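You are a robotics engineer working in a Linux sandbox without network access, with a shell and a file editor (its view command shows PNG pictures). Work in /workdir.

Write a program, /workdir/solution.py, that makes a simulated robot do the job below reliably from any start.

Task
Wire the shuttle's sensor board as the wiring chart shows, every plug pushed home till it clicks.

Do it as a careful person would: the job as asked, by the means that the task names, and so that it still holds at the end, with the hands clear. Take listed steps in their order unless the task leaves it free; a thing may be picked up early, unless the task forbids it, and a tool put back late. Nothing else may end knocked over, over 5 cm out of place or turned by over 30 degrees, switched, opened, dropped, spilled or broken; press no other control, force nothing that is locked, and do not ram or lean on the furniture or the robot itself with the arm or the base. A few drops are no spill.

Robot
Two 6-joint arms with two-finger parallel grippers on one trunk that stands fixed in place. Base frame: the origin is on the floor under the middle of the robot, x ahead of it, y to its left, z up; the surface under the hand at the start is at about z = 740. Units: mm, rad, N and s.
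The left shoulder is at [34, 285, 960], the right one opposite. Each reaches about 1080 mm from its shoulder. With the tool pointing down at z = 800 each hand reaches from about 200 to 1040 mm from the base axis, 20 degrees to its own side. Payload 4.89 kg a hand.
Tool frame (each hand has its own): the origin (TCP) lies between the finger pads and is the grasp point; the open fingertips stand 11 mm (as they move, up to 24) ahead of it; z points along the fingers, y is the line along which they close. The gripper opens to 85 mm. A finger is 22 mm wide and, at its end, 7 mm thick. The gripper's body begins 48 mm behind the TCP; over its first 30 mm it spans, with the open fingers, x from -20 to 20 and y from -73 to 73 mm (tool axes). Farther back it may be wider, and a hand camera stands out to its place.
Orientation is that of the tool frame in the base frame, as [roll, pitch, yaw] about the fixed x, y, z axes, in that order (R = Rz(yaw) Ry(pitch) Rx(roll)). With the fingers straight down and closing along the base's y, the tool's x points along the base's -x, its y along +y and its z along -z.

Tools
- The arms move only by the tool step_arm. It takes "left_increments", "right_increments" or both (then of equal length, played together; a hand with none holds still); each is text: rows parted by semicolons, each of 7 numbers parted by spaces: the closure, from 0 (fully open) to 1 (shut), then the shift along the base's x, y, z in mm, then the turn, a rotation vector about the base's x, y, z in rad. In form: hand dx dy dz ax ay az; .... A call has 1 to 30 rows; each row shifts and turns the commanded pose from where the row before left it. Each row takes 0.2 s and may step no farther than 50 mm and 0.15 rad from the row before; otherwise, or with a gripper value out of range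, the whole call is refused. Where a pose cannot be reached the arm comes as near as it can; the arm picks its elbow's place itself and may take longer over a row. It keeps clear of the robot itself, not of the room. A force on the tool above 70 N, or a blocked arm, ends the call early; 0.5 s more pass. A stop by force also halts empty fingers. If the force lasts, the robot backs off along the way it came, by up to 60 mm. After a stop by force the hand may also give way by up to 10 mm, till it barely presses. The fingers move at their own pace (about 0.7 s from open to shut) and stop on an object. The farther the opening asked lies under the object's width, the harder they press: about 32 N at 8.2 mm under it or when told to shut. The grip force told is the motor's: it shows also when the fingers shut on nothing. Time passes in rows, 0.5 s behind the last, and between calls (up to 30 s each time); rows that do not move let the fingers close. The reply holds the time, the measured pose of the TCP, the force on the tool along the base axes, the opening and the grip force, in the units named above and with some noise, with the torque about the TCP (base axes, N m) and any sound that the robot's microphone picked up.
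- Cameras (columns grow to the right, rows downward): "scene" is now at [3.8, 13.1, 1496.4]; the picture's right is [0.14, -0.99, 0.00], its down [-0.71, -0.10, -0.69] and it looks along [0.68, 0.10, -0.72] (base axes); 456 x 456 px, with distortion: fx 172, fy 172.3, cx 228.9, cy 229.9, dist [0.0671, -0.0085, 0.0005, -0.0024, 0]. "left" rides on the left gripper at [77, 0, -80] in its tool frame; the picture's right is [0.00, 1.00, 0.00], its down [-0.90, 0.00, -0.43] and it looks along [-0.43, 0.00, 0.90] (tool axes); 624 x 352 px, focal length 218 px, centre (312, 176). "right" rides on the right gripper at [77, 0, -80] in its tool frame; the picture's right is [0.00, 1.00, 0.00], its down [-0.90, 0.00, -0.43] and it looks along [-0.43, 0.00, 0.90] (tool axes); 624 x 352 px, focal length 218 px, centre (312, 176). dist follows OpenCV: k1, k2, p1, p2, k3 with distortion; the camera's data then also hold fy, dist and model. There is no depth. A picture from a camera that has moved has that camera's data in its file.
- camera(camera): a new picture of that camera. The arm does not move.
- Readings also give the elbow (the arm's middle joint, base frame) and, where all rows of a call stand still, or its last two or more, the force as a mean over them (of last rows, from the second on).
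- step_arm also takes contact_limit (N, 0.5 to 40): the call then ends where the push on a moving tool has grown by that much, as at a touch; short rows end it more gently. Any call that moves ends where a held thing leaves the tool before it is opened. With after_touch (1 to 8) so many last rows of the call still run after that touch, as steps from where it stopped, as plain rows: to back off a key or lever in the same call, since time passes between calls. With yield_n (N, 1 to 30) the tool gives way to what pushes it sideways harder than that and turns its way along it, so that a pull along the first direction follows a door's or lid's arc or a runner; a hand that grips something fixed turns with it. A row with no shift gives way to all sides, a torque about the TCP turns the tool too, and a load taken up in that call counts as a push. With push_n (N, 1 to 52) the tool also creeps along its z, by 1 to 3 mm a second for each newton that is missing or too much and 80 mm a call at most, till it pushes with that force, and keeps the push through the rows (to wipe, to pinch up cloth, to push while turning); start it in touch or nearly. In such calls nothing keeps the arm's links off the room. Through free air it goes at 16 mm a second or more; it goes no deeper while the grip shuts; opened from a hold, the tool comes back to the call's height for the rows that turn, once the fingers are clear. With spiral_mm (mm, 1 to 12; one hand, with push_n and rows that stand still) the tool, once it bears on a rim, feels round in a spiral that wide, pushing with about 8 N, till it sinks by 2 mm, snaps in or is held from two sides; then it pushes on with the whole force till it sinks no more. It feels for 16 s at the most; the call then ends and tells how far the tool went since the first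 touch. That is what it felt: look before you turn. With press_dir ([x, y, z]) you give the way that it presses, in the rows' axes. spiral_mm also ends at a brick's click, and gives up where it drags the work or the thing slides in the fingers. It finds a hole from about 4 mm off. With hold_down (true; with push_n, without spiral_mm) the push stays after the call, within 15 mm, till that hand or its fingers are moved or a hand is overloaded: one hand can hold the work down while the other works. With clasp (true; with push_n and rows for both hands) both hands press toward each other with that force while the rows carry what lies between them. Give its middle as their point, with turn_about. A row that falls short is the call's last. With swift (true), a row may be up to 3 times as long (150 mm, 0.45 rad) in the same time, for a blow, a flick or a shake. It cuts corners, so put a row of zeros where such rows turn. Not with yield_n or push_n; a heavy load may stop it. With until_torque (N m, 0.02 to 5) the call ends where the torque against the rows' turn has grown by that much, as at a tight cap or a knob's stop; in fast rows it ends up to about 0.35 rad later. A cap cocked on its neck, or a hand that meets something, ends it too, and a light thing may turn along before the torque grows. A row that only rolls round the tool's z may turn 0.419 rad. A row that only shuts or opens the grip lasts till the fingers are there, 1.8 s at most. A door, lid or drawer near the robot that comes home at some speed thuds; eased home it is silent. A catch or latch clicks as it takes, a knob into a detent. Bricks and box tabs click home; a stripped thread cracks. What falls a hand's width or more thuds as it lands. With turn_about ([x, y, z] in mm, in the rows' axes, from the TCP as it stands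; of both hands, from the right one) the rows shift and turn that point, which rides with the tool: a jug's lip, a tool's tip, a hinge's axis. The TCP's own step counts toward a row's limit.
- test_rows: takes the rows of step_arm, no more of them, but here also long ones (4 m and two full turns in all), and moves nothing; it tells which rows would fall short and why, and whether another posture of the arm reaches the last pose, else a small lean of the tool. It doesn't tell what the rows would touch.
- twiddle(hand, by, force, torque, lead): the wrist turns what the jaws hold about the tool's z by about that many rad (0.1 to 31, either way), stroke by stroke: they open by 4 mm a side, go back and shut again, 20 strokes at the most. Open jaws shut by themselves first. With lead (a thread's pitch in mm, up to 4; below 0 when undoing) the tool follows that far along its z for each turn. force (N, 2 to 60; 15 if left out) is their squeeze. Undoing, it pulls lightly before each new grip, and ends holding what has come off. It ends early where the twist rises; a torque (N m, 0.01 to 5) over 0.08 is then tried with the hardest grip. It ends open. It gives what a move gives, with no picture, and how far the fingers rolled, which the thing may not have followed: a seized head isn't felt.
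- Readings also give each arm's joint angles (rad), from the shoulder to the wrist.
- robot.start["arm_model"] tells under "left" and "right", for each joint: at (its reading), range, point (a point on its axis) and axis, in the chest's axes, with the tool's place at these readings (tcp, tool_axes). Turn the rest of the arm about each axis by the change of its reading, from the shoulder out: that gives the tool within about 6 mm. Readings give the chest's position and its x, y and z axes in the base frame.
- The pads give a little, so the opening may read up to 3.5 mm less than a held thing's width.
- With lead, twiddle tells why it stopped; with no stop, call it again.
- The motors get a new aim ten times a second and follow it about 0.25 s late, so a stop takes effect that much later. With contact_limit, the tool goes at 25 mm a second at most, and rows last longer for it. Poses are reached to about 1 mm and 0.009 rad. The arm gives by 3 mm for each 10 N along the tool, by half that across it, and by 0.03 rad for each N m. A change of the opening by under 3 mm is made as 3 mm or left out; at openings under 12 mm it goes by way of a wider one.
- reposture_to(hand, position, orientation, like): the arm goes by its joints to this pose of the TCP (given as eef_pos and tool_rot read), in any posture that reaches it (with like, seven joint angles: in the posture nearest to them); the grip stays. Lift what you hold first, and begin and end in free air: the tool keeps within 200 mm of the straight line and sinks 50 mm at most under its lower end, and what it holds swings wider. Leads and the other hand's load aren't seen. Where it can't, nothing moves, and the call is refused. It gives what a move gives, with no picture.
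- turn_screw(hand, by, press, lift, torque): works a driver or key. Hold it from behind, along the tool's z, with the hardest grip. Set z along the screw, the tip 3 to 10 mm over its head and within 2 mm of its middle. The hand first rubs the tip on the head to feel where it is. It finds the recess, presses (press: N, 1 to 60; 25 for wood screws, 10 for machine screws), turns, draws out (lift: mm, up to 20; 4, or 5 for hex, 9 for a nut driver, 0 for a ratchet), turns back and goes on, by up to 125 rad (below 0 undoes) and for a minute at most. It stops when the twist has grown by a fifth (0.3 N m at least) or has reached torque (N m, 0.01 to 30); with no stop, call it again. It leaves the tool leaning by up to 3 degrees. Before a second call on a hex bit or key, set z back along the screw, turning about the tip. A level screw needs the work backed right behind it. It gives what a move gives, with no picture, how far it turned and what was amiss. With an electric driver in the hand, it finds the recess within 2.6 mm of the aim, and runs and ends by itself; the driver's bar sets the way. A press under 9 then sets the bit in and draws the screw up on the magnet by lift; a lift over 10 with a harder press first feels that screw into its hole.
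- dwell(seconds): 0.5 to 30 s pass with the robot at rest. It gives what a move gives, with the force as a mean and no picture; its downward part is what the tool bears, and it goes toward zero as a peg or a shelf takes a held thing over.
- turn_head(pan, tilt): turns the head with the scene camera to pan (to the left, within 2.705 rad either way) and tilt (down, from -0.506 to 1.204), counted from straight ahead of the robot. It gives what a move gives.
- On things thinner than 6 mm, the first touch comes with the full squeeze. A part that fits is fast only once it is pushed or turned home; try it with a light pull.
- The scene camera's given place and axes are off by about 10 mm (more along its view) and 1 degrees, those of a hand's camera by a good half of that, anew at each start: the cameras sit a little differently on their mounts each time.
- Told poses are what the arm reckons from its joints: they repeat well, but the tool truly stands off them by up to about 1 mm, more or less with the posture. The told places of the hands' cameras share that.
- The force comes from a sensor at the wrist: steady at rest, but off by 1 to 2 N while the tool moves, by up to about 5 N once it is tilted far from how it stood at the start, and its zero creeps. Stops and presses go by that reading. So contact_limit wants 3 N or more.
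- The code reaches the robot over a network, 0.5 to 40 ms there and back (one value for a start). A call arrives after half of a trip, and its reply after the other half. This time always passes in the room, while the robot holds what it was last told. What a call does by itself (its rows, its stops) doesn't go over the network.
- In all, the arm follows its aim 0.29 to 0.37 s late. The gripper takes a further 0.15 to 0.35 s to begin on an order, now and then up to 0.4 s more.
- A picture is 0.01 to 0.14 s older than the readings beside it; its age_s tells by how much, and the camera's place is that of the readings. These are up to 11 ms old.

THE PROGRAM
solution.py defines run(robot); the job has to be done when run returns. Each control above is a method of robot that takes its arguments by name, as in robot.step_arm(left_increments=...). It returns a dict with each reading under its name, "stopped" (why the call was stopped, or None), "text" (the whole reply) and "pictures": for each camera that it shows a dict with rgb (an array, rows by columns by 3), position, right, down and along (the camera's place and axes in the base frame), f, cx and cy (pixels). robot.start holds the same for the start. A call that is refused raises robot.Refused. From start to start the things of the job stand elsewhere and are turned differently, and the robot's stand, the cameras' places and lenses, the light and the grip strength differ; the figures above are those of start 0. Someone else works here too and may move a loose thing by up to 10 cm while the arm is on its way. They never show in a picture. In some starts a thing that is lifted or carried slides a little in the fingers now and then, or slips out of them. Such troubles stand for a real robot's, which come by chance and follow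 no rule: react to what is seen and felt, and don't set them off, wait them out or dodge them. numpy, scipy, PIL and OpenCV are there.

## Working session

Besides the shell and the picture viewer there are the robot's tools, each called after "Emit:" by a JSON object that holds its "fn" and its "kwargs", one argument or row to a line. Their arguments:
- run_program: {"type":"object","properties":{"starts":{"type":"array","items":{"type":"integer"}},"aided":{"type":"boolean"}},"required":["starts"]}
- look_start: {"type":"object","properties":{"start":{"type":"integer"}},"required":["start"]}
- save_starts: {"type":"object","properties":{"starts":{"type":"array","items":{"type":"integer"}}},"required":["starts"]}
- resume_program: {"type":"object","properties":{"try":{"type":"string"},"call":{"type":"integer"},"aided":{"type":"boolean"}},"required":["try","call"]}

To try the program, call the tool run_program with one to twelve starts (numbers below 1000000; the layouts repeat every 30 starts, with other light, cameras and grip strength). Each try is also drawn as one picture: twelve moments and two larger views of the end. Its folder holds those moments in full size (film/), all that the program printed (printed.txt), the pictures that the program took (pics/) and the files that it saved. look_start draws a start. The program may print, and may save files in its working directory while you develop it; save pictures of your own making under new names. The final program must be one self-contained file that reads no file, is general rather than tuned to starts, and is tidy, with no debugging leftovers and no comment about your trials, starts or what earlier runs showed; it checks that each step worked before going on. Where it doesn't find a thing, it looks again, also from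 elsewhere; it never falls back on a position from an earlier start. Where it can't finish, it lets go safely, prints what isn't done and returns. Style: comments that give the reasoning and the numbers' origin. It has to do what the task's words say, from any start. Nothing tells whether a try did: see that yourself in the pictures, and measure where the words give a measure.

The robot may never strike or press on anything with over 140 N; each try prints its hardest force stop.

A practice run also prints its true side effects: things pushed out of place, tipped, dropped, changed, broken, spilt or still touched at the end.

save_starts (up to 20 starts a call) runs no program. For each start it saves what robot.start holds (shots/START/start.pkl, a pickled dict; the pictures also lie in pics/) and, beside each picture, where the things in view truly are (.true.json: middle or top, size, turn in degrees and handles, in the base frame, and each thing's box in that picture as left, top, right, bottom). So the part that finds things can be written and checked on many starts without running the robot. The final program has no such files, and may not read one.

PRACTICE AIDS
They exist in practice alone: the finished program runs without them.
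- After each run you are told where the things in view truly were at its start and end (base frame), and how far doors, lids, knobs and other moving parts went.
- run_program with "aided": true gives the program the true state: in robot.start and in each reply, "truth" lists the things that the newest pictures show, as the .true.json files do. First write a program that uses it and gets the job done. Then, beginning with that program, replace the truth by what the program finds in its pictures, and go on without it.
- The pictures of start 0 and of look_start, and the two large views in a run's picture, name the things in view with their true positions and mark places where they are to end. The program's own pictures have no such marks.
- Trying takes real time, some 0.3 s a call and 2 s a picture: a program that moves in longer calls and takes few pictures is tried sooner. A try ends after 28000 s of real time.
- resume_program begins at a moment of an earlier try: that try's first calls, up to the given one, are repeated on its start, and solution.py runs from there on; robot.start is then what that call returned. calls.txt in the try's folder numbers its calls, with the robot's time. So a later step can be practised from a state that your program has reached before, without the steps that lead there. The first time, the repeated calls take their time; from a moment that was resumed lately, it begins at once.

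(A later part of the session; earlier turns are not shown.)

```bash
cd /workdir; sed -n 415,480p src/60_job.py; cat src/dbg.py; cat maps.py dev.py
```

```text
            if not waiting:
                return
            table = self.overview(-20)
            ends = {lead: min(table.plugs[lead.colour], key=lambda plug: abs(plug.v - lead.port))
                    for lead in waiting if table.plugs[lead.colour]}
            if not ends:
                return
            holds = {lead: self.plug_hold(table, lead, end, tilt=GRIP_TILT) for lead, end in ends.items()}
            ready = {lead: bool(hold and hold.firm and abs(hold.spot.yaw) < 2.3
                                and all(hold.spot.distance(failed.spot) > 8 for failed in lead.failures))
                     for lead, hold in holds.items()}
            clear = {lead: min(self.shadow(lead, end, [ends[other] for other in ends if other is not lead]), 50)
                     for lead, end in ends.items()}
            dbg('ports', {lead.colour: (holds[lead], round(float(clear[lead]))) for lead in ends})
            lead = max(ends, key=lambda lead: clear[lead] + 25 * ready[lead] - 0.05 * ends[lead].u)
            if ready[lead]:
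                self.plug_in(lead, holds[lead], lead.port)
            else:
                self.clear_end(table, lead, ends[lead])

    def connect_sensors(self):
        for side in (1, -1):
            for _ in range(4 * len(self.leads)):
                waiting = [lead for lead in self.leads if lead.side == side and lead.plugged == {lead.port}]
                if not waiting:
                    break
                table = self.overview(side * 460)
                ends = {lead: table.plugs[lead.colour][0] for lead in waiting if table.plugs[lead.colour]}
                if not ends:
                    break
                holds = {lead: self.plug_hold(table, lead, end, tilt=GRIP_TILT) for lead, end in ends.items()}
                ready = {lead: bool(hold and hold.firm and abs(hold.spot.yaw) < 2.3
                                    and all(hold.spot.distance(failed.spot) > 8 for failed in lead.failures))
                         for lead, hold in holds.items()}
                dbg('sensors', {lead.colour: holds[lead] for lead in ends})
                lead = min(ends, key=lambda lead: abs(lead.sensor))
                if ready[lead]:
                    self.plug_in(lead, holds[lead], lead.sensor)
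                else:
                    self.clear_end(table, lead, ends[lead])

    def work(self):
        self.board, views = survey_board(self.arms)
        self.leads = [Lead(colour, port, self.board.sensors[sensor])
                      for port, (colour, sensor) in zip(self.board.ports, read_chart(self.arms, self.board, views))]
        self.lay_out()
        self.connect_ports()
        self.connect_sensors()
        self.whole_table()
        print({lead.colour: len(lead.plugged) for lead in self.leads})


def run(robot):
    job = Wiring(robot)
    try:
        job.work()
    except Unfinished as reason:
        print("Stopped:", reason)
    for arm in job.arms:
        arm.rest()

import json as _json, pickle as _pickle
np.set_printoptions(precision=3,suppress=True,linewidth=200)
_look=Arm.look
_n=[0]
def _dlook(self):
    self.wait()
    r=self.robot.camera(camera=self.name)
    v=View(r["pictures"][self.name], self.width, self.mount)
    v.truth=r.get('truth');v.n=_n[0]
    ok,png=cv2.imencode('.png',v.rgb)
    pic={k:x for k,x in r["pictures"][self.name].items() if k!='rgb'}
    _pickle.dump(dict(pic=pic,png=png,width=self.width,mount=self.mount,arm=self.name,truth=v.truth,t=self.reply['time'],aim=self.aim),open(f'v{_n[0]:03d}.pkl','wb'));_n[0]+=1
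    return v
Arm.look=_dlook
_play=play
_log=open('log.txt','w')
def play(rows,**k):
    s=_play(rows,**k)
    for self,rr in rows.items():
        r=self.reply
        print(r['time'],self.name,len(rr),{a:b for a,b in k.items() if a!='press_dir'} or '','aim',self.aim.round(2),'at',r[self.name+'_eef_pos'],'F',r[self.name+'_contact_force'],'w',self.width,(s or '')[:110],r.get('heard') or '',file=_log,flush=True)
    if r.get('heard') and r['heard']!='snap': dbg('HEARD',r['time'],r['heard'])
    return s
def dbg(*a): print('#',f'v{_n[0]-1}',*a,file=_log,flush=True)
Spot.__repr__=lambda s:f'({s.u:.0f},{s.v:.0f},{s.yaw:.2f})'
Hold.__repr__=lambda s:f'{"plug" if s.on_plug else "cord"}{s.spot}/d{s.depth:.1f}r{s.lean:.2f}'
_Tinit=Table.__init__
def _dT(self,board,views,*a,**k):
    _Tinit(self,board,views,*a,**k);self.views=views;self.b=board
    _pickle.dump((board.origin,board.yaw,board.sensors),open('board.pkl','wb'))
Table.__init__=_dT
_m=[0]
def dbg_table(T):
    g=T.b.point(T.U,T.V,748);best=np.full(T.U.shape,1e9);im=np.zeros(T.U.shape+(3,),np.uint8)
    for w in T.views:
        d=np.linalg.norm(g-w.origin,axis=2);m=(w.sample(g,w.unhidden())>0)&(d<best);im[m]=w.sample(g)[m];best[m]=d[m]
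    for k,ps in T.plugs.items():
        for p in ps:
            P=lambda a:(int(round(p.at(a)[1]-T.V[0,0])),int(round(p.at(a)[0]-T.U[0,0])))
            cv2.line(im,P(36),P(48),(255,0,255),2)
    im=np.ascontiguousarray(im[:345,::-1,::-1][:,100:1580])
    cv2.putText(im,f'm{_m[0]} v{_n[0]-1}',(5,30),0,.9,(0,255,255),2)
    cv2.imwrite(f'm{_m[0]:02d}.jpg',im);dbg('map',_m[0],{k[0]:v for k,v in T.plugs.items()});_m[0]+=1
import sys,glob,cv2,numpy as np
d=sys.argv[1];d=d if '/' in d else sorted(glob.glob(f'runs/*_start{d}'))[-1]
fs=sorted(glob.glob(d+'/m*.jpg'),key=lambda f:int(f.split('/m')[-1][:-4]))
if len(sys.argv)>2: fs=[fs[int(i)] for a in sys.argv[2:] for i in (range(*map(int,a.split(':'))) if ':' in a else [a]) if int(i)<len(fs)]
ims=[cv2.resize(cv2.imread(f),None,fx=.64,fy=.64,interpolation=cv2.INTER_AREA) for f in fs]
while len(ims)%2: ims.append(ims[0]*0)
cv2.imwrite('view/a.png',np.vstack([np.hstack(ims[i:i+2]) for i in range(0,len(ims),2)]))
from core import *
import pickle,glob,json
np.set_printoptions(precision=3,suppress=True,linewidth=200)
def rundir(s,run=None):
    return sorted(glob.glob(f'runs/{run or "*"}_start{s}'))[-1]
def loadv(d,n):
    q=pickle.load(open(f'{d}/v{n:03d}.pkl','rb'));p=dict(q['pic']);p['rgb']=cv2.imdecode(q['png'],1)
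    v=View(p,q['width'],q['mount']);v.truth=q['truth'];v.arm=q['arm'];v.t=q['t'];v.n=n;return v
def save(rgb,name='a'): cv2.imwrite(f'view/{name}.png',np.ascontiguousarray(rgb[...,::-1]))
def tile(ims,cols):
    ims=list(ims)
    while len(ims)%cols: ims.append(ims[0]*0)
    return np.vstack([np.hstack(ims[i:i+cols]) for i in range(0,len(ims),cols)])
def loadb(d):
    o,y,s=pickle.load(open(d+'/board.pkl','rb'));b=Board(*o,y);b.sensors=s;return b
def loadall(d):
    return [loadv(d,i) for i in range(len(glob.glob(d+'/v*.pkl')))]
STARTS=(0,1,5,11,19,22,12,24)
def truth_plugs(truth,b):
    leads={t['name'].split()[0]:np.array(t['corners']) for t in truth if 'lead' in t['name']}
    o=[]
    for t in truth:
        if 'plug' not in t['name']: continue
        c=np.array(t['centre']);k=t['name'].split()[0]
        if k not in leads: continue
        e=leads[k];dd=c-e[np.linalg.norm(e-c,axis=1).argmin()];dd/=np.linalg.norm(dd)
        o.append((k,Spot(*b.place(c-5*dd),np.arctan2(dd[1],dd[0])-b.yaw),c[2]))
    return o
PAL=dict(red=(255,40,40),yellow=(255,220,0),green=(0,200,0),blue=(60,90,255),white=(255,255,255))
def draw(T):
    im=np.zeros(T.U.shape+(3,),np.float32)+40*T.seen[...,None]+30*T.bare[...,None]
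    for k,s in T.shares.items(): im+=s[...,None]*np.array(PAL[k])*.75
    im=np.clip(im,0,255).astype(np.uint8)
    for k,ps in T.plugs.items():
        for p in ps:
            P=lambda a:(int(round(p.at(a)[1]-T.V[0,0])),int(round(p.at(a)[0]-T.U[0,0])))
            cv2.line(im,P(0),P(35),(255,0,255),1);cv2.circle(im,P(0),2,(0,0,0),-1)
    return np.ascontiguousarray(im[:,::-1])
```

Emit:
{"fn": "run_program", "kwargs": {
  "starts": [0,1,12,24,5,19,22],
  "aided": true
}}

```text
start 0: the program ran to its end; ended at 917 s after 499 calls; force stops 0; side effects: sb red lead a on the floor; sb red lead b on the floor; picture: runs/011_start0/film.png
truly, at the start (base frame, mm): blue lead middle [646.0, -72.0, 743.0]; blue plug middle [658.0, 191.0, 748.0], turned 175.0 degrees; blue plug middle [635.0, -334.0, 748.0], turned 0.0 degrees; yellow lead middle [844.0, 63.0, 743.0]; yellow plug middle [843.0, 326.0, 748.0], turned 178.0 degrees; yellow plug middle [846.0, -200.0, 748.0], turned 3.0 degrees; green lead middle [786.0, 24.0, 743.0]; green plug middle [783.0, 287.0, 748.0], turned 178.0 degrees; green plug middle [790.0, -239.0, 748.0], turned 3.0 degrees; white lead middle [727.0, -85.0, 743.0]; white plug middle [719.0, 178.0, 748.0], turned 179.0 degrees; white plug middle [737.0, -347.0, 748.0], turned 5.0 degrees; red lead middle [679.0, 143.0, 743.0]; red plug middle [663.0, 405.0, 748.0], turned -179.0 degrees; red plug middle [697.0, -119.0, 748.0], turned 6.0 degrees
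truly, at the end (base frame, mm): blue lead middle [756.0, 192.0, 766.0]; blue plug middle [873.0, 345.0, 792.0], turned 83.0 degrees; blue plug middle [873.0, 40.0, 792.0], turned 91.0 degrees; yellow lead middle [749.0, 217.0, 763.0]; yellow plug middle [873.0, 240.0, 792.0], turned 92.0 degrees; yellow plug middle [873.0, 120.0, 792.0], turned 90.0 degrees; green lead middle [745.0, -27.0, 764.0]; green plug middle [873.0, 80.0, 792.0], turned -90.0 degrees; green plug middle [873.0, -150.0, 792.0], turned -90.0 degrees; white lead middle [743.0, -154.0, 762.0]; white plug middle [873.0, -40.0, 792.0], turned -57.0 degrees; red lead middle [524.0, 184.0, 4.0]; red plug middle [557.0, 76.0, 8.0], turned -13.0 degrees; red plug middle [546.0, 34.0, 8.0], turned 31.0 degrees
{'yellow': 2, 'green': 2, 'blue': 2, 'red': 0, 'white': 2}

start 1: the program ran to its end; ended at 1355 s after 787 calls; force stops 0; side effects: none; picture: runs/011_start1/film.png
truly, at the start (base frame, mm): blue lead middle [651.0, 40.0, 743.0]; blue plug middle [651.0, 303.0, 748.0], turned 178.0 degrees; blue plug middle [652.0, -222.0, 748.0], turned 3.0 degrees; yellow lead middle [834.0, 36.0, 743.0]; yellow plug middle [848.0, 299.0, 748.0], turned 175.0 degrees; yellow plug middle [822.0, -227.0, 748.0], turned 1.0 degrees; green lead middle [793.0, 40.0, 744.0]; green plug middle [804.0, 302.0, 748.0], turned 173.0 degrees; green plug middle [841.0, -213.0, 749.0], turned 15.0 degrees; white lead middle [781.0, -126.0, 744.0]; white plug middle [727.0, 129.0, 748.0], turned 18.0 degrees; white plug middle [802.0, -386.0, 748.0], turned -176.0 degrees; red lead middle [726.0, 74.0, 743.0]; red plug middle [752.0, 336.0, 748.0], turned 172.0 degrees; red plug middle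 [701.0, -187.0, 748.0], turned -3.0 degrees
truly, at the end (base frame, mm): blue lead middle [794.0, 226.0, 759.0]; blue plug middle [892.0, 451.0, 748.0], turned -37.0 degrees; blue plug middle [873.0, 40.0, 792.0], turned 90.0 degrees; yellow lead middle [782.0, -31.0, 751.0]; yellow plug middle [873.0, 120.0, 792.0], turned 92.0 degrees; yellow plug middle [812.0, -279.0, 748.0], turned 172.0 degrees; green lead middle [754.0, -6.0, 763.0]; green plug middle [873.0, 80.0, 792.0], turned -88.0 degrees; green plug middle [873.0, -150.0, 792.0], turned -90.0 degrees; white lead middle [776.0, -131.0, 765.0]; white plug middle [873.0, -40.0, 792.0], turned -91.0 degrees; red lead middle [745.0, 110.0, 751.0]; red plug middle [806.0, 333.0, 748.0], turned 138.0 degrees; red plug middle [873.0, 0.0, 792.0], turned 92.0 degrees
{'yellow': 1, 'green': 2, 'blue': 1, 'red': 1, 'white': 2}

start 12: the program ran to its end; ended at 829 s after 459 calls; force stops 0; side effects: none; picture: runs/011_start12/film.png
truly, at the start (base frame, mm): blue lead middle [648.0, -104.0, 743.0]; blue plug middle [632.0, 159.0, 748.0], turned -179.0 degrees; blue plug middle [665.0, -366.0, 748.0], turned 6.0 degrees; yellow lead middle [825.0, -197.0, 743.0]; yellow plug middle [813.0, 66.0, 748.0], turned -180.0 degrees; yellow plug middle [840.0, -460.0, 748.0], turned 5.0 degrees; green lead middle [772.0, -45.0, 743.0]; green plug middle [784.0, 218.0, 748.0], turned 175.0 degrees; green plug middle [761.0, -308.0, 748.0], turned 0.0 degrees; white lead middle [725.0, -176.0, 743.0]; white plug middle [727.0, 87.0, 748.0], turned 177.0 degrees; white plug middle [724.0, -439.0, 748.0], turned 2.0 degrees; red lead middle [685.0, -21.0, 743.0]; red plug middle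 [686.0, 242.0, 748.0], turned 177.0 degrees; red plug middle [685.0, -283.0, 748.0], turned 2.0 degrees
truly, at the end (base frame, mm): blue lead middle [758.0, 92.0, 763.0]; blue plug middle [873.0, 245.0, 792.0], turned -96.0 degrees; blue plug middle [873.0, -60.0, 792.0], turned 89.0 degrees; yellow lead middle [835.0, 206.0, 753.0]; yellow plug middle [968.0, 417.0, 748.0], turned 136.0 degrees; yellow plug middle [873.0, 20.0, 792.0], turned 91.0 degrees; green lead middle [764.0, -139.0, 761.0]; green plug middle [873.0, -20.0, 792.0], turned 89.0 degrees; white lead middle [758.0, -323.0, 752.0]; white plug middle [873.0, -140.0, 792.0], turned 90.0 degrees; white plug middle [750.0, -580.0, 748.0], turned 177.0 degrees; red lead middle [753.0, -285.0, 752.0]; red plug middle [873.0, -100.0, 792.0], turned 90.0 degrees; red plug middle [737.0, -543.0, 748.0], turned 178.0 degrees
{'yellow': 1, 'green': 2, 'blue': 2, 'red': 1, 'white': 1}

start 24: the program ran to its end; ended at 998 s after 519 calls; force stops 0; side effects: none; picture: runs/011_start24/film.png
truly, at the start (base frame, mm): blue lead middle [648.0, -81.0, 743.0]; blue plug middle [627.0, 180.0, 748.0], turned -179.0 degrees; blue plug middle [688.0, -342.0, 748.0], turned 9.0 degrees; yellow lead middle [835.0, -7.0, 744.0]; yellow plug middle [807.0, 254.0, 748.0], turned -171.0 degrees; yellow plug middle [835.0, -268.0, 748.0], turned 4.0 degrees; green lead middle [835.0, 73.0, 744.0]; green plug middle [835.0, 330.0, 748.0], turned 169.0 degrees; green plug middle [845.0, -187.0, 748.0], turned -8.0 degrees; white lead middle [766.0, -36.0, 743.0]; white plug middle [742.0, 226.0, 748.0], turned 7.0 degrees; white plug middle [786.0, -298.0, 748.0], turned -178.0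 degrees; red lead middle [665.0, -39.0, 744.0]; red plug middle [700.0, 218.0, 748.0], turned 175.0 degrees; red plug middle [629.0, -293.0, 748.0], turned 2.0 degrees
truly, at the end (base frame, mm): blue lead middle [758.0, 192.0, 762.0]; blue plug middle [872.0, 344.0, 792.0], turned 81.0 degrees; blue plug middle [873.0, 40.0, 792.0], turned 92.0 degrees; yellow lead middle [736.0, 182.0, 764.0]; yellow plug middle [872.0, 239.0, 792.0], turned 86.0 degrees; yellow plug middle [873.0, 120.0, 792.0], turned 87.0 degrees; green lead middle [745.0, -29.0, 763.0]; green plug middle [873.0, 79.0, 792.0], turned 91.0 degrees; green plug middle [873.0, -150.0, 792.0], turned -92.0 degrees; white lead middle [742.0, -152.0, 762.0]; white plug middle [873.0, -40.0, 792.0], turned -90.0 degrees; red lead middle [771.0, -176.0, 761.0]; red plug middle [873.0, 0.0, 792.0], turned 89.0 degrees; red plug middle [872.0, -350.0, 792.0], turned -101.0 degrees
{'yellow': 2, 'green': 2, 'blue': 2, 'red': 2, 'white': 2}

start 5: the program ran to its end; ended at 880 s after 469 calls; force stops 0; side effects: none; picture: runs/011_start5/film.png
truly, at the start (base frame, mm): blue lead middle [685.0, -85.0, 743.0]; blue plug middle [672.0, 177.0, 748.0], turned 177.0 degrees; blue plug middle [700.0, -347.0, 748.0], turned 5.0 degrees; yellow lead middle [812.0, -12.0, 744.0]; yellow plug middle [757.0, 244.0, 748.0], turned -169.0 degrees; yellow plug middle [850.0, -272.0, 748.0], turned 6.0 degrees; green lead middle [789.0, 122.0, 744.0]; green plug middle [828.0, 373.0, 748.0], turned -21.0 degrees; green plug middle [773.0, -138.0, 748.0], turned 166.0 degrees; white lead middle [747.0, -25.0, 743.0]; white plug middle [732.0, 238.0, 748.0], turned 5.0 degrees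; white plug middle [758.0, -287.0, 748.0], turned -180.0 degrees; red lead middle [678.0, 74.0, 743.0]; red plug middle [736.0, 330.0, 748.0], turned 165.0 degrees; red plug middle [621.0, -182.0, 748.0], turned -10.0 degrees
truly, at the end (base frame, mm): blue lead middle [758.0, 243.0, 763.0]; blue plug middle [873.0, 90.0, 792.0], turned 90.0 degrees; yellow lead middle [737.0, 233.0, 764.0]; yellow plug middle [873.0, 290.0, 792.0], turned 96.0 degrees; yellow plug middle [873.0, 170.0, 792.0], turned 93.0 degrees; green lead middle [751.0, 7.0, 760.0]; green plug middle [873.0, 130.0, 792.0], turned -90.0 degrees; green plug middle [873.0, -100.0, 792.0], turned -90.0 degrees; white lead middle [743.0, -103.0, 763.0]; white plug middle [873.0, 10.0, 792.0], turned 114.0 degrees; red lead middle [659.0, -41.0, 730.0]; red plug middle [873.0, 50.0, 792.0], turned 90.0 degrees; red plug middle [564.0, -99.0, 547.0], turned -118.0 degrees
{'yellow': 2, 'green': 2, 'blue': 2, 'red': 1, 'white': 2}

start 19: the program ran to its end; ended at 920 s after 490 calls; force stops 0; side effects: sb red lead a on the floor; sb red lead b on the floor; picture: runs/011_start19/film.png
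truly, at the start (base frame, mm): blue lead middle [676.0, 31.0, 745.0]; blue plug middle [722.0, 267.0, 748.0], turned 134.0 degrees; blue plug middle [676.0, -228.0, 748.0], turned 0.0 degrees; yellow lead middle [810.0, 128.0, 746.0]; yellow plug middle [825.0, 379.0, 748.0], turned 1.0 degrees; yellow plug middle [673.0, -36.0, 750.0], turned 105.0 degrees; green lead middle [805.0, 212.0, 743.0]; green plug middle [812.0, 474.0, 748.0], turned 176.0 degrees; green plug middle [799.0, -52.0, 748.0], turned 1.0 degrees; white lead middle [842.0, -6.0, 743.0]; white plug middle [844.0, 257.0, 748.0], turned 176.0 degrees; white plug middle [836.0, -269.0, 748.0], turned -2.0 degrees; red lead middle [654.0, 124.0, 744.0]; red plug middle [651.0, 385.0, 748.0], turned 3.0 degrees; red plug middle [687.0, -128.0, 748.0], turned 32.0 degrees
truly, at the end (base frame, mm): blue lead middle [755.0, 290.0, 766.0]; blue plug middle [871.0, 444.0, 792.0], turned -87.0 degrees; blue plug middle [871.0, 140.0, 792.0], turned 96.0 degrees; yellow lead middle [745.0, 305.0, 762.0]; yellow plug middle [873.0, 339.0, 792.0], turned -89.0 degrees; yellow plug middle [872.0, 220.0, 792.0], turned -89.0 degrees; green lead middle [744.0, 70.0, 764.0]; green plug middle [873.0, 179.0, 792.0], turned -95.0 degrees; green plug middle [872.0, -50.0, 792.0], turned -90.0 degrees; white lead middle [742.0, -54.0, 761.0]; white plug middle [873.0, 60.0, 792.0], turned -91.0 degrees; white plug middle [872.0, -150.0, 791.0], turned -104.0 degrees; red lead middle [625.0, 31.0, 4.0]; red plug middle [542.0, 104.0, 8.0], turned 78.0 degrees; red plug middle [559.0, 156.0, 10.0], turned 40.0 degrees
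{'yellow': 2, 'green': 2, 'blue': 2, 'red': 0, 'white': 2}

start 22: the program ran to its end; ended at 988 s after 524 calls; force stops 0; side effects: none; picture: runs/011_start22/film.png
truly, at the start (base frame, mm): blue lead middle [669.0, -9.0, 743.0]; blue plug middle [636.0, 252.0, 748.0], turned -175.0 degrees; blue plug middle [704.0, -270.0, 748.0], turned 10.0 degrees; yellow lead middle [820.0, 18.0, 743.0]; yellow plug middle [810.0, 280.0, 748.0], turned 180.0 degrees; yellow plug middle [831.0, -245.0, 748.0], turned 5.0 degrees; green lead middle [766.0, 180.0, 743.0]; green plug middle [759.0, 442.0, 748.0], turned 177.0 degrees; green plug middle [764.0, -82.0, 748.0], turned -3.0 degrees; white lead middle [768.0, 9.0, 745.0]; white plug middle [867.0, 246.0, 756.0], turned 144.0 degrees; white plug middle [754.0, -249.0, 748.0], turned 3.0 degrees; red lead middle [685.0, 204.0, 743.0]; red plug middle [671.0, 467.0, 748.0], turned -179.0 degrees; red plug middle [700.0, -58.0, 748.0], turned 6.0 degrees
truly, at the end (base frame, mm): blue lead middle [758.0, 294.0, 762.0]; blue plug middle [873.0, 445.0, 792.0], turned -90.0 degrees; blue plug middle [873.0, 140.0, 792.0], turned 83.0 degrees; yellow lead middle [737.0, 283.0, 764.0]; yellow plug middle [873.0, 340.0, 792.0], turned 97.0 degrees; yellow plug middle [873.0, 220.0, 792.0], turned 91.0 degrees; green lead middle [748.0, 60.0, 762.0]; green plug middle [873.0, 180.0, 792.0], turned 88.0 degrees; green plug middle [873.0, -50.0, 792.0], turned 90.0 degrees; white lead middle [748.0, -69.0, 761.0]; white plug middle [873.0, 60.0, 792.0], turned -85.0 degrees; white plug middle [873.0, -150.0, 792.0], turned -84.0 degrees; red lead middle [766.0, -75.0, 772.0]; red plug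 middle [873.0, 99.0, 792.0], turned 90.0 degrees; red plug middle [873.0, -250.0, 792.0], turned 92.0 degrees
{'yellow': 2, 'green': 2, 'blue': 2, 'red': 2, 'white': 2}
```

```bash
cd /workdir; grep '^#' runs/011_start0/log.txt | cut -c1-330; python maps.py 0 0:12
```

```text
# v16 map 0 {'r': [(228,359,1.63), (192,-153,-1.49)], 'y': [(48,278,1.54), (43,-235,-1.56)], 'g': [(108,243,1.57), (99,-274,-1.53)], 'b': [(234,146,1.52), (253,-367,-1.60)], 'w': [(172,134,1.59), (152,-380,-1.51)]}
# v16 under {'yellow': 0.0, 'green': 0.0, 'blue': 0.0, 'red': 0.0, 'white': 0.0}
# v16 plans {'yellow': 76, 'green': 1, 'blue': 58, 'red': 22, 'white': 6}
# v17 take green plug(108,243,1.57)/d7.0r0.00 -> plug(108,244,1.58)/d7.0r0.00
# v18 take green plug(99,-274,-1.53)/d7.0r0.00 -> None
# v22 map 1 {'r': [(228,358,1.63), (192,-153,-1.49)], 'y': [(48,277,1.54), (43,-234,-1.56)], 'g': [(109,243,1.57), (59,-272,-1.48)], 'b': [(234,146,1.52), (253,-367,-1.60)], 'w': [(172,134,1.59), (151,-380,-1.51)]}
# v22 under {'yellow': 0.0, 'green': 0.0, 'blue': 0.0, 'red': 0.0, 'white': 0.0}
# v22 plans {'green': 31, 'blue': 58, 'red': 22, 'white': 3}
# v23 take white plug(172,134,1.59)/d7.0r0.00 -> plug(172,136,1.61)/d7.0r0.00
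# v24 take white plug(151,-380,-1.51)/d7.0r0.00 -> None
# v28 map 2 {'r': [(228,358,1.63), (192,-153,-1.49)], 'y': [(48,277,1.54), (43,-234,-1.54)], 'g': [(108,243,1.57), (59,-272,-1.48)], 'b': [(233,146,1.52), (253,-367,-1.61)], 'w': [(173,134,1.60), (186,-381,-1.62)]}
# v28 under {'yellow': 0.0, 'green': 0.0, 'blue': 0.0, 'red': 0.0, 'white': 0.0}
# v28 plans {'green': 31, 'blue': 56, 'red': 23, 'white': 3}
# v29 take white plug(173,134,1.60)/d7.0r0.00 -> plug(173,135,1.62)/d7.0r0.00
# v30 take white plug(186,-381,-1.62)/d7.0r0.00 -> plug(188,-385,-1.65)/d7.0r0.00
# v30 carried dict_values([(142,-102,1.53), (163,-609,-1.61)]) True None [15.6, 15.6]
# v34 map 3 {'r': [(228,358,1.63), (192,-153,-1.49)], 'y': [(48,278,1.54), (43,-234,-1.57)], 'g': [(108,243,1.57), (59,-272,-1.48)], 'b': [(234,146,1.52), (253,-367,-1.60)], 'w': [(141,-103,1.51), (162,-612,-1.50)]}
# v34 under {'yellow': 0.0, 'green': 0.0, 'blue': 0.0, 'red': 0.0}
# v34 plans {'green': 47, 'blue': 7, 'red': 20}
# v35 take blue plug(234,146,1.52)/d7.0r0.00 -> plug(233,148,1.52)/d7.0r0.00
# v36 take blue plug(253,-367,-1.60)/d7.0r0.00 -> plug(242,-372,-1.58)/d7.0r0.00
# v36 carried dict_values([(212,529,1.68), (157,28,-1.46)]) True None [15.6, 15.6]
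# v40 map 4 {'r': [(228,358,1.63), (192,-154,-1.49)], 'y': [(48,278,1.54), (43,-235,-1.57)], 'g': [(108,243,1.57), (59,-273,-1.47)], 'b': [(216,537,1.55), (158,27,-1.37)], 'w': [(141,-103,1.50), (162,-612,-1.50)]}
# v40 under {'yellow': 0.0, 'green': 0.0, 'red': 0.0}
# v40 plans {'green': 47, 'red': 1}
# v41 take red plug(228,358,1.63)/d7.0r0.00 -> plug(228,362,1.63)/d7.0r0.00
# v42 take red plug(192,-154,-1.49)/d7.0r0.00 -> plug(188,-157,-1.62)/d7.0r0.00
# v42 GRIP FAILED 23.9
# v46 map 5 {'r': [(229,358,1.63), (192,-155,-1.46)], 'y': [(48,277,1.54), (43,-235,-1.56)], 'g': [(109,243,1.57), (59,-273,-1.48)], 'b': [(216,536,1.55), (158,27,-1.37)], 'w': [(141,-104,1.51), (162,-611,-1.50)]}
# v46 under {'yellow': 0.0, 'green': 0.0, 'red': 0.0}
# v46 plans {'green': 47, 'red': 31}
# v47 take red plug(229,358,1.63)/d7.0r0.00 -> plug(229,362,1.63)/d7.0r0.00
# v48 take red cord(196,-116,-1.46)/d1.6r0.00 -> None
# v52 map 6 {'r': [(230,358,1.63), (158,-151,-1.48)], 'y': [(48,277,1.54), (43,-235,-1.56)], 'g': [(108,243,1.57), (59,-273,-1.48)], 'b': [(216,537,1.55), (158,27,-1.37)], 'w': [(139,-96,1.54), (143,-617,-1.59)]}
# v52 under {'yellow': 0.0, 'green': 0.0, 'red': 0.0}
# v52 plans {'green': 48, 'red': 10}
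# v53 take red plug(230,358,1.63)/d7.0r0.00 -> plug(230,362,1.63)/d7.0r0.00
# v54 take red plug(158,-151,-1.48)/d2.7r0.00 -> plug(157,-154,-1.42)/d2.7r0.00
# v54 GRIP FAILED 24.3
# v54 HEARD 447.2 thud, thud, thud
# v58 map 7 {'r': [], 'y': [(48,277,1.54), (42,-235,-1.55)], 'g': [(108,243,1.57), (58,-273,-1.48)], 'b': [(216,537,1.55), (158,27,-1.37)], 'w': [(136,-96,1.47), (131,-613,-1.52)]}
# v58 under {'yellow': 0.0, 'green': 0.0}
# v58 plans {'green': 51}
# v59 take green plug(108,243,1.57)/d7.0r0.00 -> plug(108,244,1.59)/d7.0r0.00
# v60 take green cord(74,-182,-1.41)/d1.6r0.00 -> cord(74,-176,-1.45)/d1.6r0.00
# v60 carried dict_values([(219,19,1.60), (208,-401,-1.54)]) True None [15.6, 2.5]
# v64 map 8 {'r': [], 'y': [(48,277,1.54), (43,-234,-1.56)], 'g': [(224,16,1.57), (162,-485,-0.95)], 'b': [(216,537,1.55), (158,27,-1.37)], 'w': [(136,-95,1.48), (131,-614,-1.51)]}
# v64 under {'yellow': 0.0}
# v64 plans {'yellow': 27}
# v65 take yellow plug(48,277,1.54)/d2.5r0.25 -> plug(47,283,1.55)/d2.5r0.25
# v66 take yellow plug(43,-234,-1.56)/d1.7r0.30 -> plug(43,-238,-1.57)/d1.7r0.30
# v66 carried dict_values([(121,576,1.61), (100,72,-1.53)]) True None [16.0, 15.6]
# v70 map 9 {'r': [], 'y': [(122,580,1.47), (105,73,-1.53)], 'g': [(224,16,1.57), (162,-485,-0.95)], 'b': [(216,537,1.55), (158,27,-1.37)], 'w': [(136,-95,1.48), (131,-614,-1.51)]}
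# v71 map 10 {'r': [], 'y': [(105,75,-1.53)], 'g': [(223,19,1.55)], 'b': [(158,29,-1.36)], 'w': [(137,-97,1.47)]}
# v71 ports {'yellow': (plug(105,75,-1.53)/d4.8r0.00, 50), 'green': (plug(223,19,1.55)/d4.8r0.00, 22), 'blue': (plug(158,29,-1.36)/d4.8r0.00, 38), 'white': (plug(137,-97,1.47)/d4.8r0.00, 50)}
# v72 take yellow plug(105,75,-1.53)/d4.8r0.00 -> plug(104,70,-1.54)/d4.8r0.00
# v73 pushed yellow 80.0 1 [ 2.586 -0.453  0.321] [-17.6   2.4   1.6]
# v74 map 11 {'r': [], 'y': [], 'g': [(223,19,1.55)], 'b': [(158,29,-1.36)], 'w': [(137,-97,1.46)]}
# v74 ports {'green': (plug(223,19,1.55)/d4.8r0.00, 22), 'blue': (plug(158,29,-1.36)/d4.8r0.00, 50), 'white': (plug(137,-97,1.46)/d4.8r0.00, 50)}
# v75 take white plug(137,-97,1.46)/d4.8r0.00 -> plug(137,-93,1.48)/d4.8r0.00
# v76 pushed white -80.0 1 [2.966 0.147 0.121] [-11.7  -0.9   2.5]
# v77 map 12 {'r': [], 'y': [], 'g': [(223,19,1.55)], 'b': [(158,30,-1.36)], 'w': []}
# v77 ports {'green': (plug(223,19,1.55)/d4.8r0.00, 23), 'blue': (plug(158,30,-1.36)/d4.8r0.00, 50)}
# v78 take blue plug(158,30,-1.36)/d4.8r0.00 -> plug(157,25,-1.38)/d4.8r0.00
# v79 pushed blue 0.0 1 [ 3.176 -0.453 -0.079] [-14.4  -0.3  -0.4]
# v80 map 13 {'r': [], 'y': [], 'g': [(223,19,1.56)], 'b': [], 'w': []}
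# v80 ports {'green': (plug(223,19,1.56)/d4.8r0.00, 50)}
# v81 take green plug(223,19,1.56)/d4.8r0.00 -> plug(223,22,1.55)/d4.8r0.00
# v82 pushed green 40.0 1 [ 3.831 -0.153  0.721] [-14.7   0.3   2.4]
# v83 map 14 {'r': [], 'y': [], 'g': [(175,-402,-1.42)], 'b': [], 'w': []}
# v84 map 15 {'r': [], 'y': [(13,509,1.18)], 'g': [], 'b': [(197,430,1.60)], 'w': []}
# v84 sensors {'yellow': plug(13,509,1.18)/d4.8r0.00, 'blue': plug(197,430,1.60)/d4.8r0.00}
# v85 take yellow plug(13,509,1.18)/d4.8r0.00 -> plug(12,512,1.20)/d4.8r0.00
# v86 pushed yellow 200.1170737003913 1 [ 4.651 -0.37  -0.079] [-10.9   0.3   0.6]
# v87 map 16 {'r': [], 'y': [], 'g': [], 'b': [(197,428,1.59)], 'w': []}
# v87 sensors {'blue': plug(197,428,1.59)/d4.8r0.00}
# v88 take blue plug(197,428,1.59)/d4.8r0.00 -> plug(197,432,1.59)/d4.8r0.00
# v89 pushed blue 305.0725300361756 1 [ 4.233 -0.526 -0.179] [-10.8  -2.4   0. ]
# v90 map 17 {'r': [], 'y': [], 'g': [(174,-393,-1.42)], 'b': [], 'w': [(132,-525,-1.46)]}
# v90 sensors {'green': plug(174,-393,-1.42)/d2.7r0.00, 'white': plug(132,-525,-1.46)/d4.8r0.00}
# v90 clear end green (174,-393,-1.42)
# v91 take green plug(174,-393,-1.42)/d2.7r0.00 -> plug(175,-397,-1.42)/d7.0r0.00
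# v91 carried dict_values([(214,-389,-1.42)]) True None [16.0]
# v92 map 18 {'r': [], 'y': [], 'g': [(213,-384,-1.50)], 'b': [], 'w': [(132,-525,-1.45)]}
# v92 sensors {'green': plug(213,-384,-1.50)/d4.8r0.00, 'white': plug(132,-525,-1.45)/d4.8r0.00}
# v93 take green plug(213,-384,-1.50)/d4.8r0.00 -> plug(214,-389,-1.50)/d4.8r0.00
# v94 pushed green -189.83736236070436 1 [3.289 0.184 0.121] [-12.7  -0.4   3. ]
# v95 map 19 {'r': [], 'y': [], 'g': [], 'b': [], 'w': [(132,-525,-1.46)]}
# v95 sensors {'white': plug(132,-525,-1.46)/d4.8r0.00}
# v96 take white plug(132,-525,-1.46)/d4.8r0.00 -> plug(134,-526,-1.47)/d4.8r0.00
# v97 pushed white -289.73111780238094 1 [2.901 0.078 0.821] [-17.4  -0.4   4. ]
# v101 map 20 {'r': [], 'y': [], 'g': [], 'b': [], 'w': []}
```

View /workdir/view/a.png

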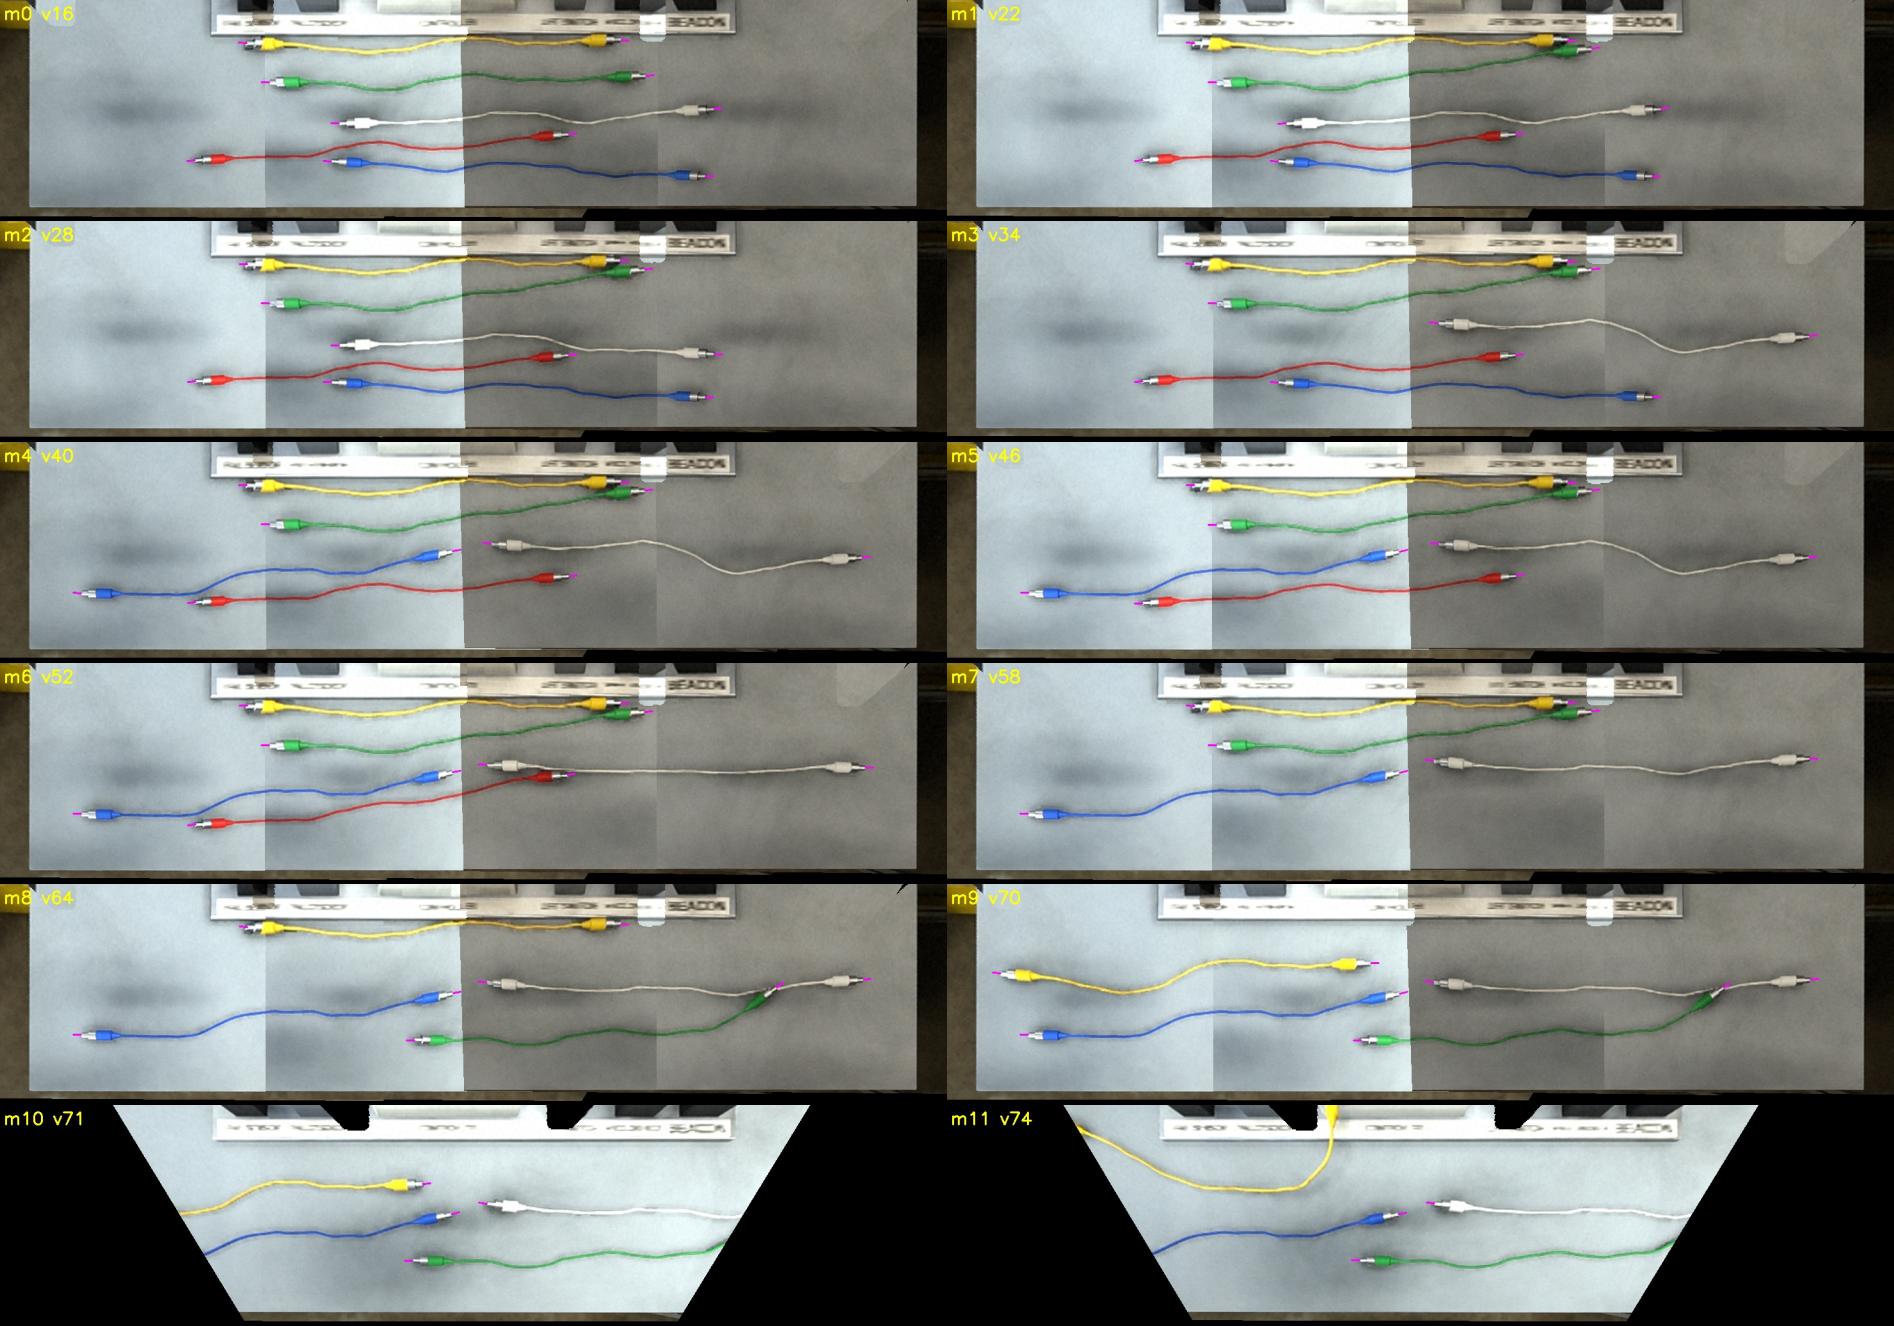

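```bash
cd /workdir; awk '/^# v16 plans/{f=1} f{print} /^# v22 map/{exit}' runs/011_start0/log.txt | cut -c1-260; echo; awk '/^# v52 plans/{f=1} f{print} /^# v58 map/{exit}' runs/011_start0/log.txt | cut -c1-300
```

```text
# v16 plans {'yellow': 76, 'green': 1, 'blue': 58, 'red': 22, 'white': 6}
79.6 left 16  aim [781.85 283.02 845.26   1.56   0.     0.  ] at [782.3, 282.9, 845.3] F [-0.3, 0.0, 0.3] w 24.3  
80.5 left 1  aim [781.85 283.02 845.26   1.56   0.     0.  ] at [782.3, 283.1, 845.6] F [-0.4, -0.2, 0.1] w 24.3  
# v17 take green plug(108,243,1.57)/d7.0r0.00 -> plug(108,244,1.58)/d7.0r0.00
82.1 left 2  aim [781.86 283.89 787.26   1.58   0.     0.  ] at [782.6, 284.2, 787.8] F [0.1, -0.2, 0.4] w 24.3  
82.9 left 1  aim [781.86 283.89 787.26   1.58   0.     0.  ] at [781.0, 283.0, 787.1] F [0.4, 0.1, 0.6] w 24.3  
83.8 left 1  aim [781.86 283.89 787.26   1.58   0.     0.  ] at [782.4, 284.4, 787.5] F [-0.4, 0.2, -0.1] w 24.3  
85.7 left 6 {'contact_limit': 5} aim [781.86 283.89 765.26   1.58   0.     0.  ] at [782.1, 284.5, 765.1] F [0.1, 0.2, 0.6] w 24.3  
87.3 left 1  aim [781.86 283.89 765.26   1.58   0.     0.  ] at [782.1, 284.5, 765.0] F [-0.1, 0.3, 0.7] w 15.6  
91.8 right 15  aim [ 789.94 -234.27  845.26   -1.53    0.      0.  ] at [790.3, -234.4, 847.1] F [0.4, -0.7, 1.0] w 23.9  
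92.7 right 1  aim [ 789.94 -234.27  845.26   -1.53    0.      0.  ] at [790.3, -234.8, 847.0] F [0.2, -0.6, 1.1] w 23.9  
# v18 take green plug(99,-274,-1.53)/d7.0r0.00 -> None
94.5 left 1  aim [781.86 283.89 765.26   1.58   0.     0.  ] at [782.1, 284.5, 765.0] F [0.0, 0.6, 0.8] w 24.3  
95.8 left 3  aim [782.01 283.89 805.26   1.58   0.     0.  ] at [782.3, 284.5, 805.1] F [0.1, 0.1, -0.7] w 24.3  
99.4 right 15  aim [ 560. -520. 1060.    0.    0.    0.] at [560.2, -520.7, 1061.8] F [0.0, 0.1, 0.7] w 23.9  
103.5 left 17  aim [724.98 479.91 970.    -0.     0.     0.  ] at [725.0, 480.6, 969.7] F [-0.2, -0.1, 0.2] w 85.1  
104.4 left 1  aim [724.98 479.91 970.    -0.     0.     0.  ] at [725.0, 480.7, 969.7] F [-0.3, 0.0, 0.1] w 85.1  
107.1 left 10  aim [724.63 169.91 970.    -0.     0.     0.  ] at [725.1, 170.5, 969.5] F [-0.2, 0.6, 0.3] w 85.1  
108.0 left 1  aim [724.63 169.91 970.    -0.     0.     0.  ] at [725.1, 170.7, 969.5] F [-0.3, 0.4, -0.2] w 85.1  
110.8 left 11  aim [ 560.  520. 1060.    0.    0.    0.] at [560.0, 520.6, 1059.9] F [0.1, -0.1, -0.2] w 85.1  
114.9 right 13  aim [ 724.3  -130.09  970.     -0.      0.      0.  ] at [723.8, -131.0, 971.1] F [-0.3, -0.5, 0.9] w 84.7  
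115.8 right 1  aim [ 724.3  -130.09  970.     -0.      0.      0.  ] at [723.7, -131.1, 971.1] F [-0.1, -0.2, 0.8] w 84.7  
118.5 right 10  aim [ 723.95 -440.09  970.     -0.      0.      0.  ] at [723.9, -440.9, 971.0] F [0.1, -0.2, 0.8] w 84.7  
119.4 right 1  aim [ 723.95 -440.09  970.     -0.      0.      0.  ] at [723.9, -441.0, 971.0] F [0.0, -0.3, 0.8] w 84.7  
# v22 map 1 {'r': [(228,358,1.63), (192,-153,-1.49)], 'y': [(48,277,1.54), (43,-234,-1.56)], 'g': [(109,243,1.57), (59,-272,-1.48)], 'b': [(234,146,1.52), (253,-367,-1.60)], 'w': [(172,134,1.59), (151,-380,-1.51)]}

# v52 plans {'green': 48, 'red': 10}
418.6 left 16  aim [659.64 398.1  845.26   1.63   0.     0.  ] at [659.8, 398.3, 844.5] F [0.1, 0.3, 0.6] w 23.9  
419.4 left 1  aim [659.64 398.1  845.26   1.63   0.     0.  ] at [659.6, 398.4, 844.4] F [-0.3, 0.4, 0.4] w 23.9  
# v53 take red plug(230,358,1.63)/d7.0r0.00 -> plug(230,362,1.63)/d7.0r0.00
420.9 left 2  aim [660.36 401.63 787.26   1.63   0.     0.  ] at [660.5, 402.6, 786.7] F [-0.3, -0.2, 0.3] w 23.9  
421.8 left 1  aim [660.36 401.63 787.26   1.63   0.     0.  ] at [660.6, 401.4, 787.1] F [0.0, 0.7, -0.1] w 23.9  
423.7 left 6 {'contact_limit': 5} aim [660.36 401.63 765.26   1.63   0.     0.  ] at [660.3, 401.4, 764.8] F [-0.2, 0.4, 0.4] w 23.9  
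424.9 left 1  aim [660.36 401.63 765.26   1.63   0.     0.  ] at [660.3, 401.4, 764.8] F [0.2, 0.2, 0.5] w 15.6  
429.4 right 15  aim [ 731.72 -111.17  849.56   -1.48    0.      0.  ] at [729.5, -110.1, 849.3] F [0.4, -0.1, 1.5] w 24.3  
430.3 right 1  aim [ 731.72 -111.17  849.56   -1.48    0.      0.  ] at [729.6, -110.5, 849.6] F [0.3, 0.0, 1.2] w 24.3  
# v54 take red plug(158,-151,-1.48)/d2.7r0.00 -> plug(157,-154,-1.42)/d2.7r0.00
431.9 right 2  aim [ 732.21 -114.56  791.56   -1.42    0.      0.  ] at [730.4, -114.4, 791.4] F [0.0, 0.0, 1.1] w 24.3  
432.7 right 1  aim [ 732.21 -114.56  791.56   -1.42    0.      0.  ] at [731.8, -114.2, 791.1] F [0.0, 0.0, 0.7] w 24.3  
434.8 right 6 {'contact_limit': 5} aim [ 732.21 -114.56  769.56   -1.42    0.      0.  ] at [732.7, -114.0, 774.6] F [0.3, 0.6, 3.2] w 24.3 stopped in row 6 (right hand): the force on the tool changed by as much as was asked; the commanded pose now l 
# v54 GRIP FAILED 24.3
435.6 right 1  aim [ 732.7  -114.    774.6    -1.41    0.     -0.  ] at [732.5, -114.0, 774.6] F [0.2, 0.4, 3.1] w 24.3  
436.9 right 3  aim [ 732.75 -113.91  814.6    -1.41    0.     -0.  ] at [732.1, -114.3, 814.1] F [0.2, 0.4, 0.9] w 24.3  
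438.2 left 1  aim [660.36 401.63 765.26   1.63   0.     0.  ] at [660.5, 401.2, 764.7] F [-0.3, 0.3, 0.5] w 24.3  
439.4 left 3  aim [660.29 401.75 805.26   1.63   0.     0.  ] at [660.6, 401.5, 804.4] F [-0.3, 0.0, -0.8] w 24.3  
443.1 right 15  aim [ 560. -520. 1060.    0.    0.    0.] at [558.9, -520.3, 1059.0] F [-0.1, 0.2, 0.7] w 24.3  
447.2 left 17  aim [724.98 479.91 970.    -0.     0.     0.  ] at [724.9, 480.3, 968.9] F [-0.9, -0.1, -0.4] w 85.1  thud, thud, thud
# v54 HEARD 447.2 thud, thud, thud
448.0 left 1  aim [724.98 479.91 970.    -0.     0.     0.  ] at [724.9, 480.1, 968.8] F [-0.5, -0.1, -0.1] w 85.1  
450.7 left 10  aim [724.63 169.91 970.    -0.     0.     0.  ] at [724.8, 169.8, 968.3] F [-0.2, 0.5, 0.4] w 85.1  
451.6 left 1  aim [724.63 169.91 970.    -0.     0.     0.  ] at [724.9, 170.1, 968.4] F [-0.2, 0.9, 0.4] w 85.1  
454.5 left 11  aim [ 560.  520. 1060.    0.    0.    0.] at [559.3, 520.2, 1059.0] F [-0.4, 0.1, -0.5] w 85.1  
458.7 right 13  aim [ 724.3  -130.09  970.     -0.      0.      0.  ] at [722.7, -130.3, 968.5] F [0.5, -0.1, 0.8] w 85.1  
459.6 right 1  aim [ 724.3  -130.09  970.     -0.      0.      0.  ] at [722.7, -130.7, 968.6] F [0.5, -0.1, 1.0] w 85.1  
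462.3 right 10  aim [ 723.95 -440.09  970.     -0.      0.      0.  ] at [722.5, -440.4, 968.7] F [0.1, 0.8, 0.6] w 85.1  
463.2 right 1  aim [ 723.95 -440.09  970.     -0.      0.      0.  ] at [722.6, -440.2, 968.5] F [0.0, 0.8, 0.6] w 85.1  
# v58 map 7 {'r': [], 'y': [(48,277,1.54), (42,-235,-1.55)], 'g': [(108,243,1.57), (58,-273,-1.48)], 'b': [(216,537,1.55), (158,27,-1.37)], 'w': [(136,-96,1.47), (131,-613,-1.52)]}
```

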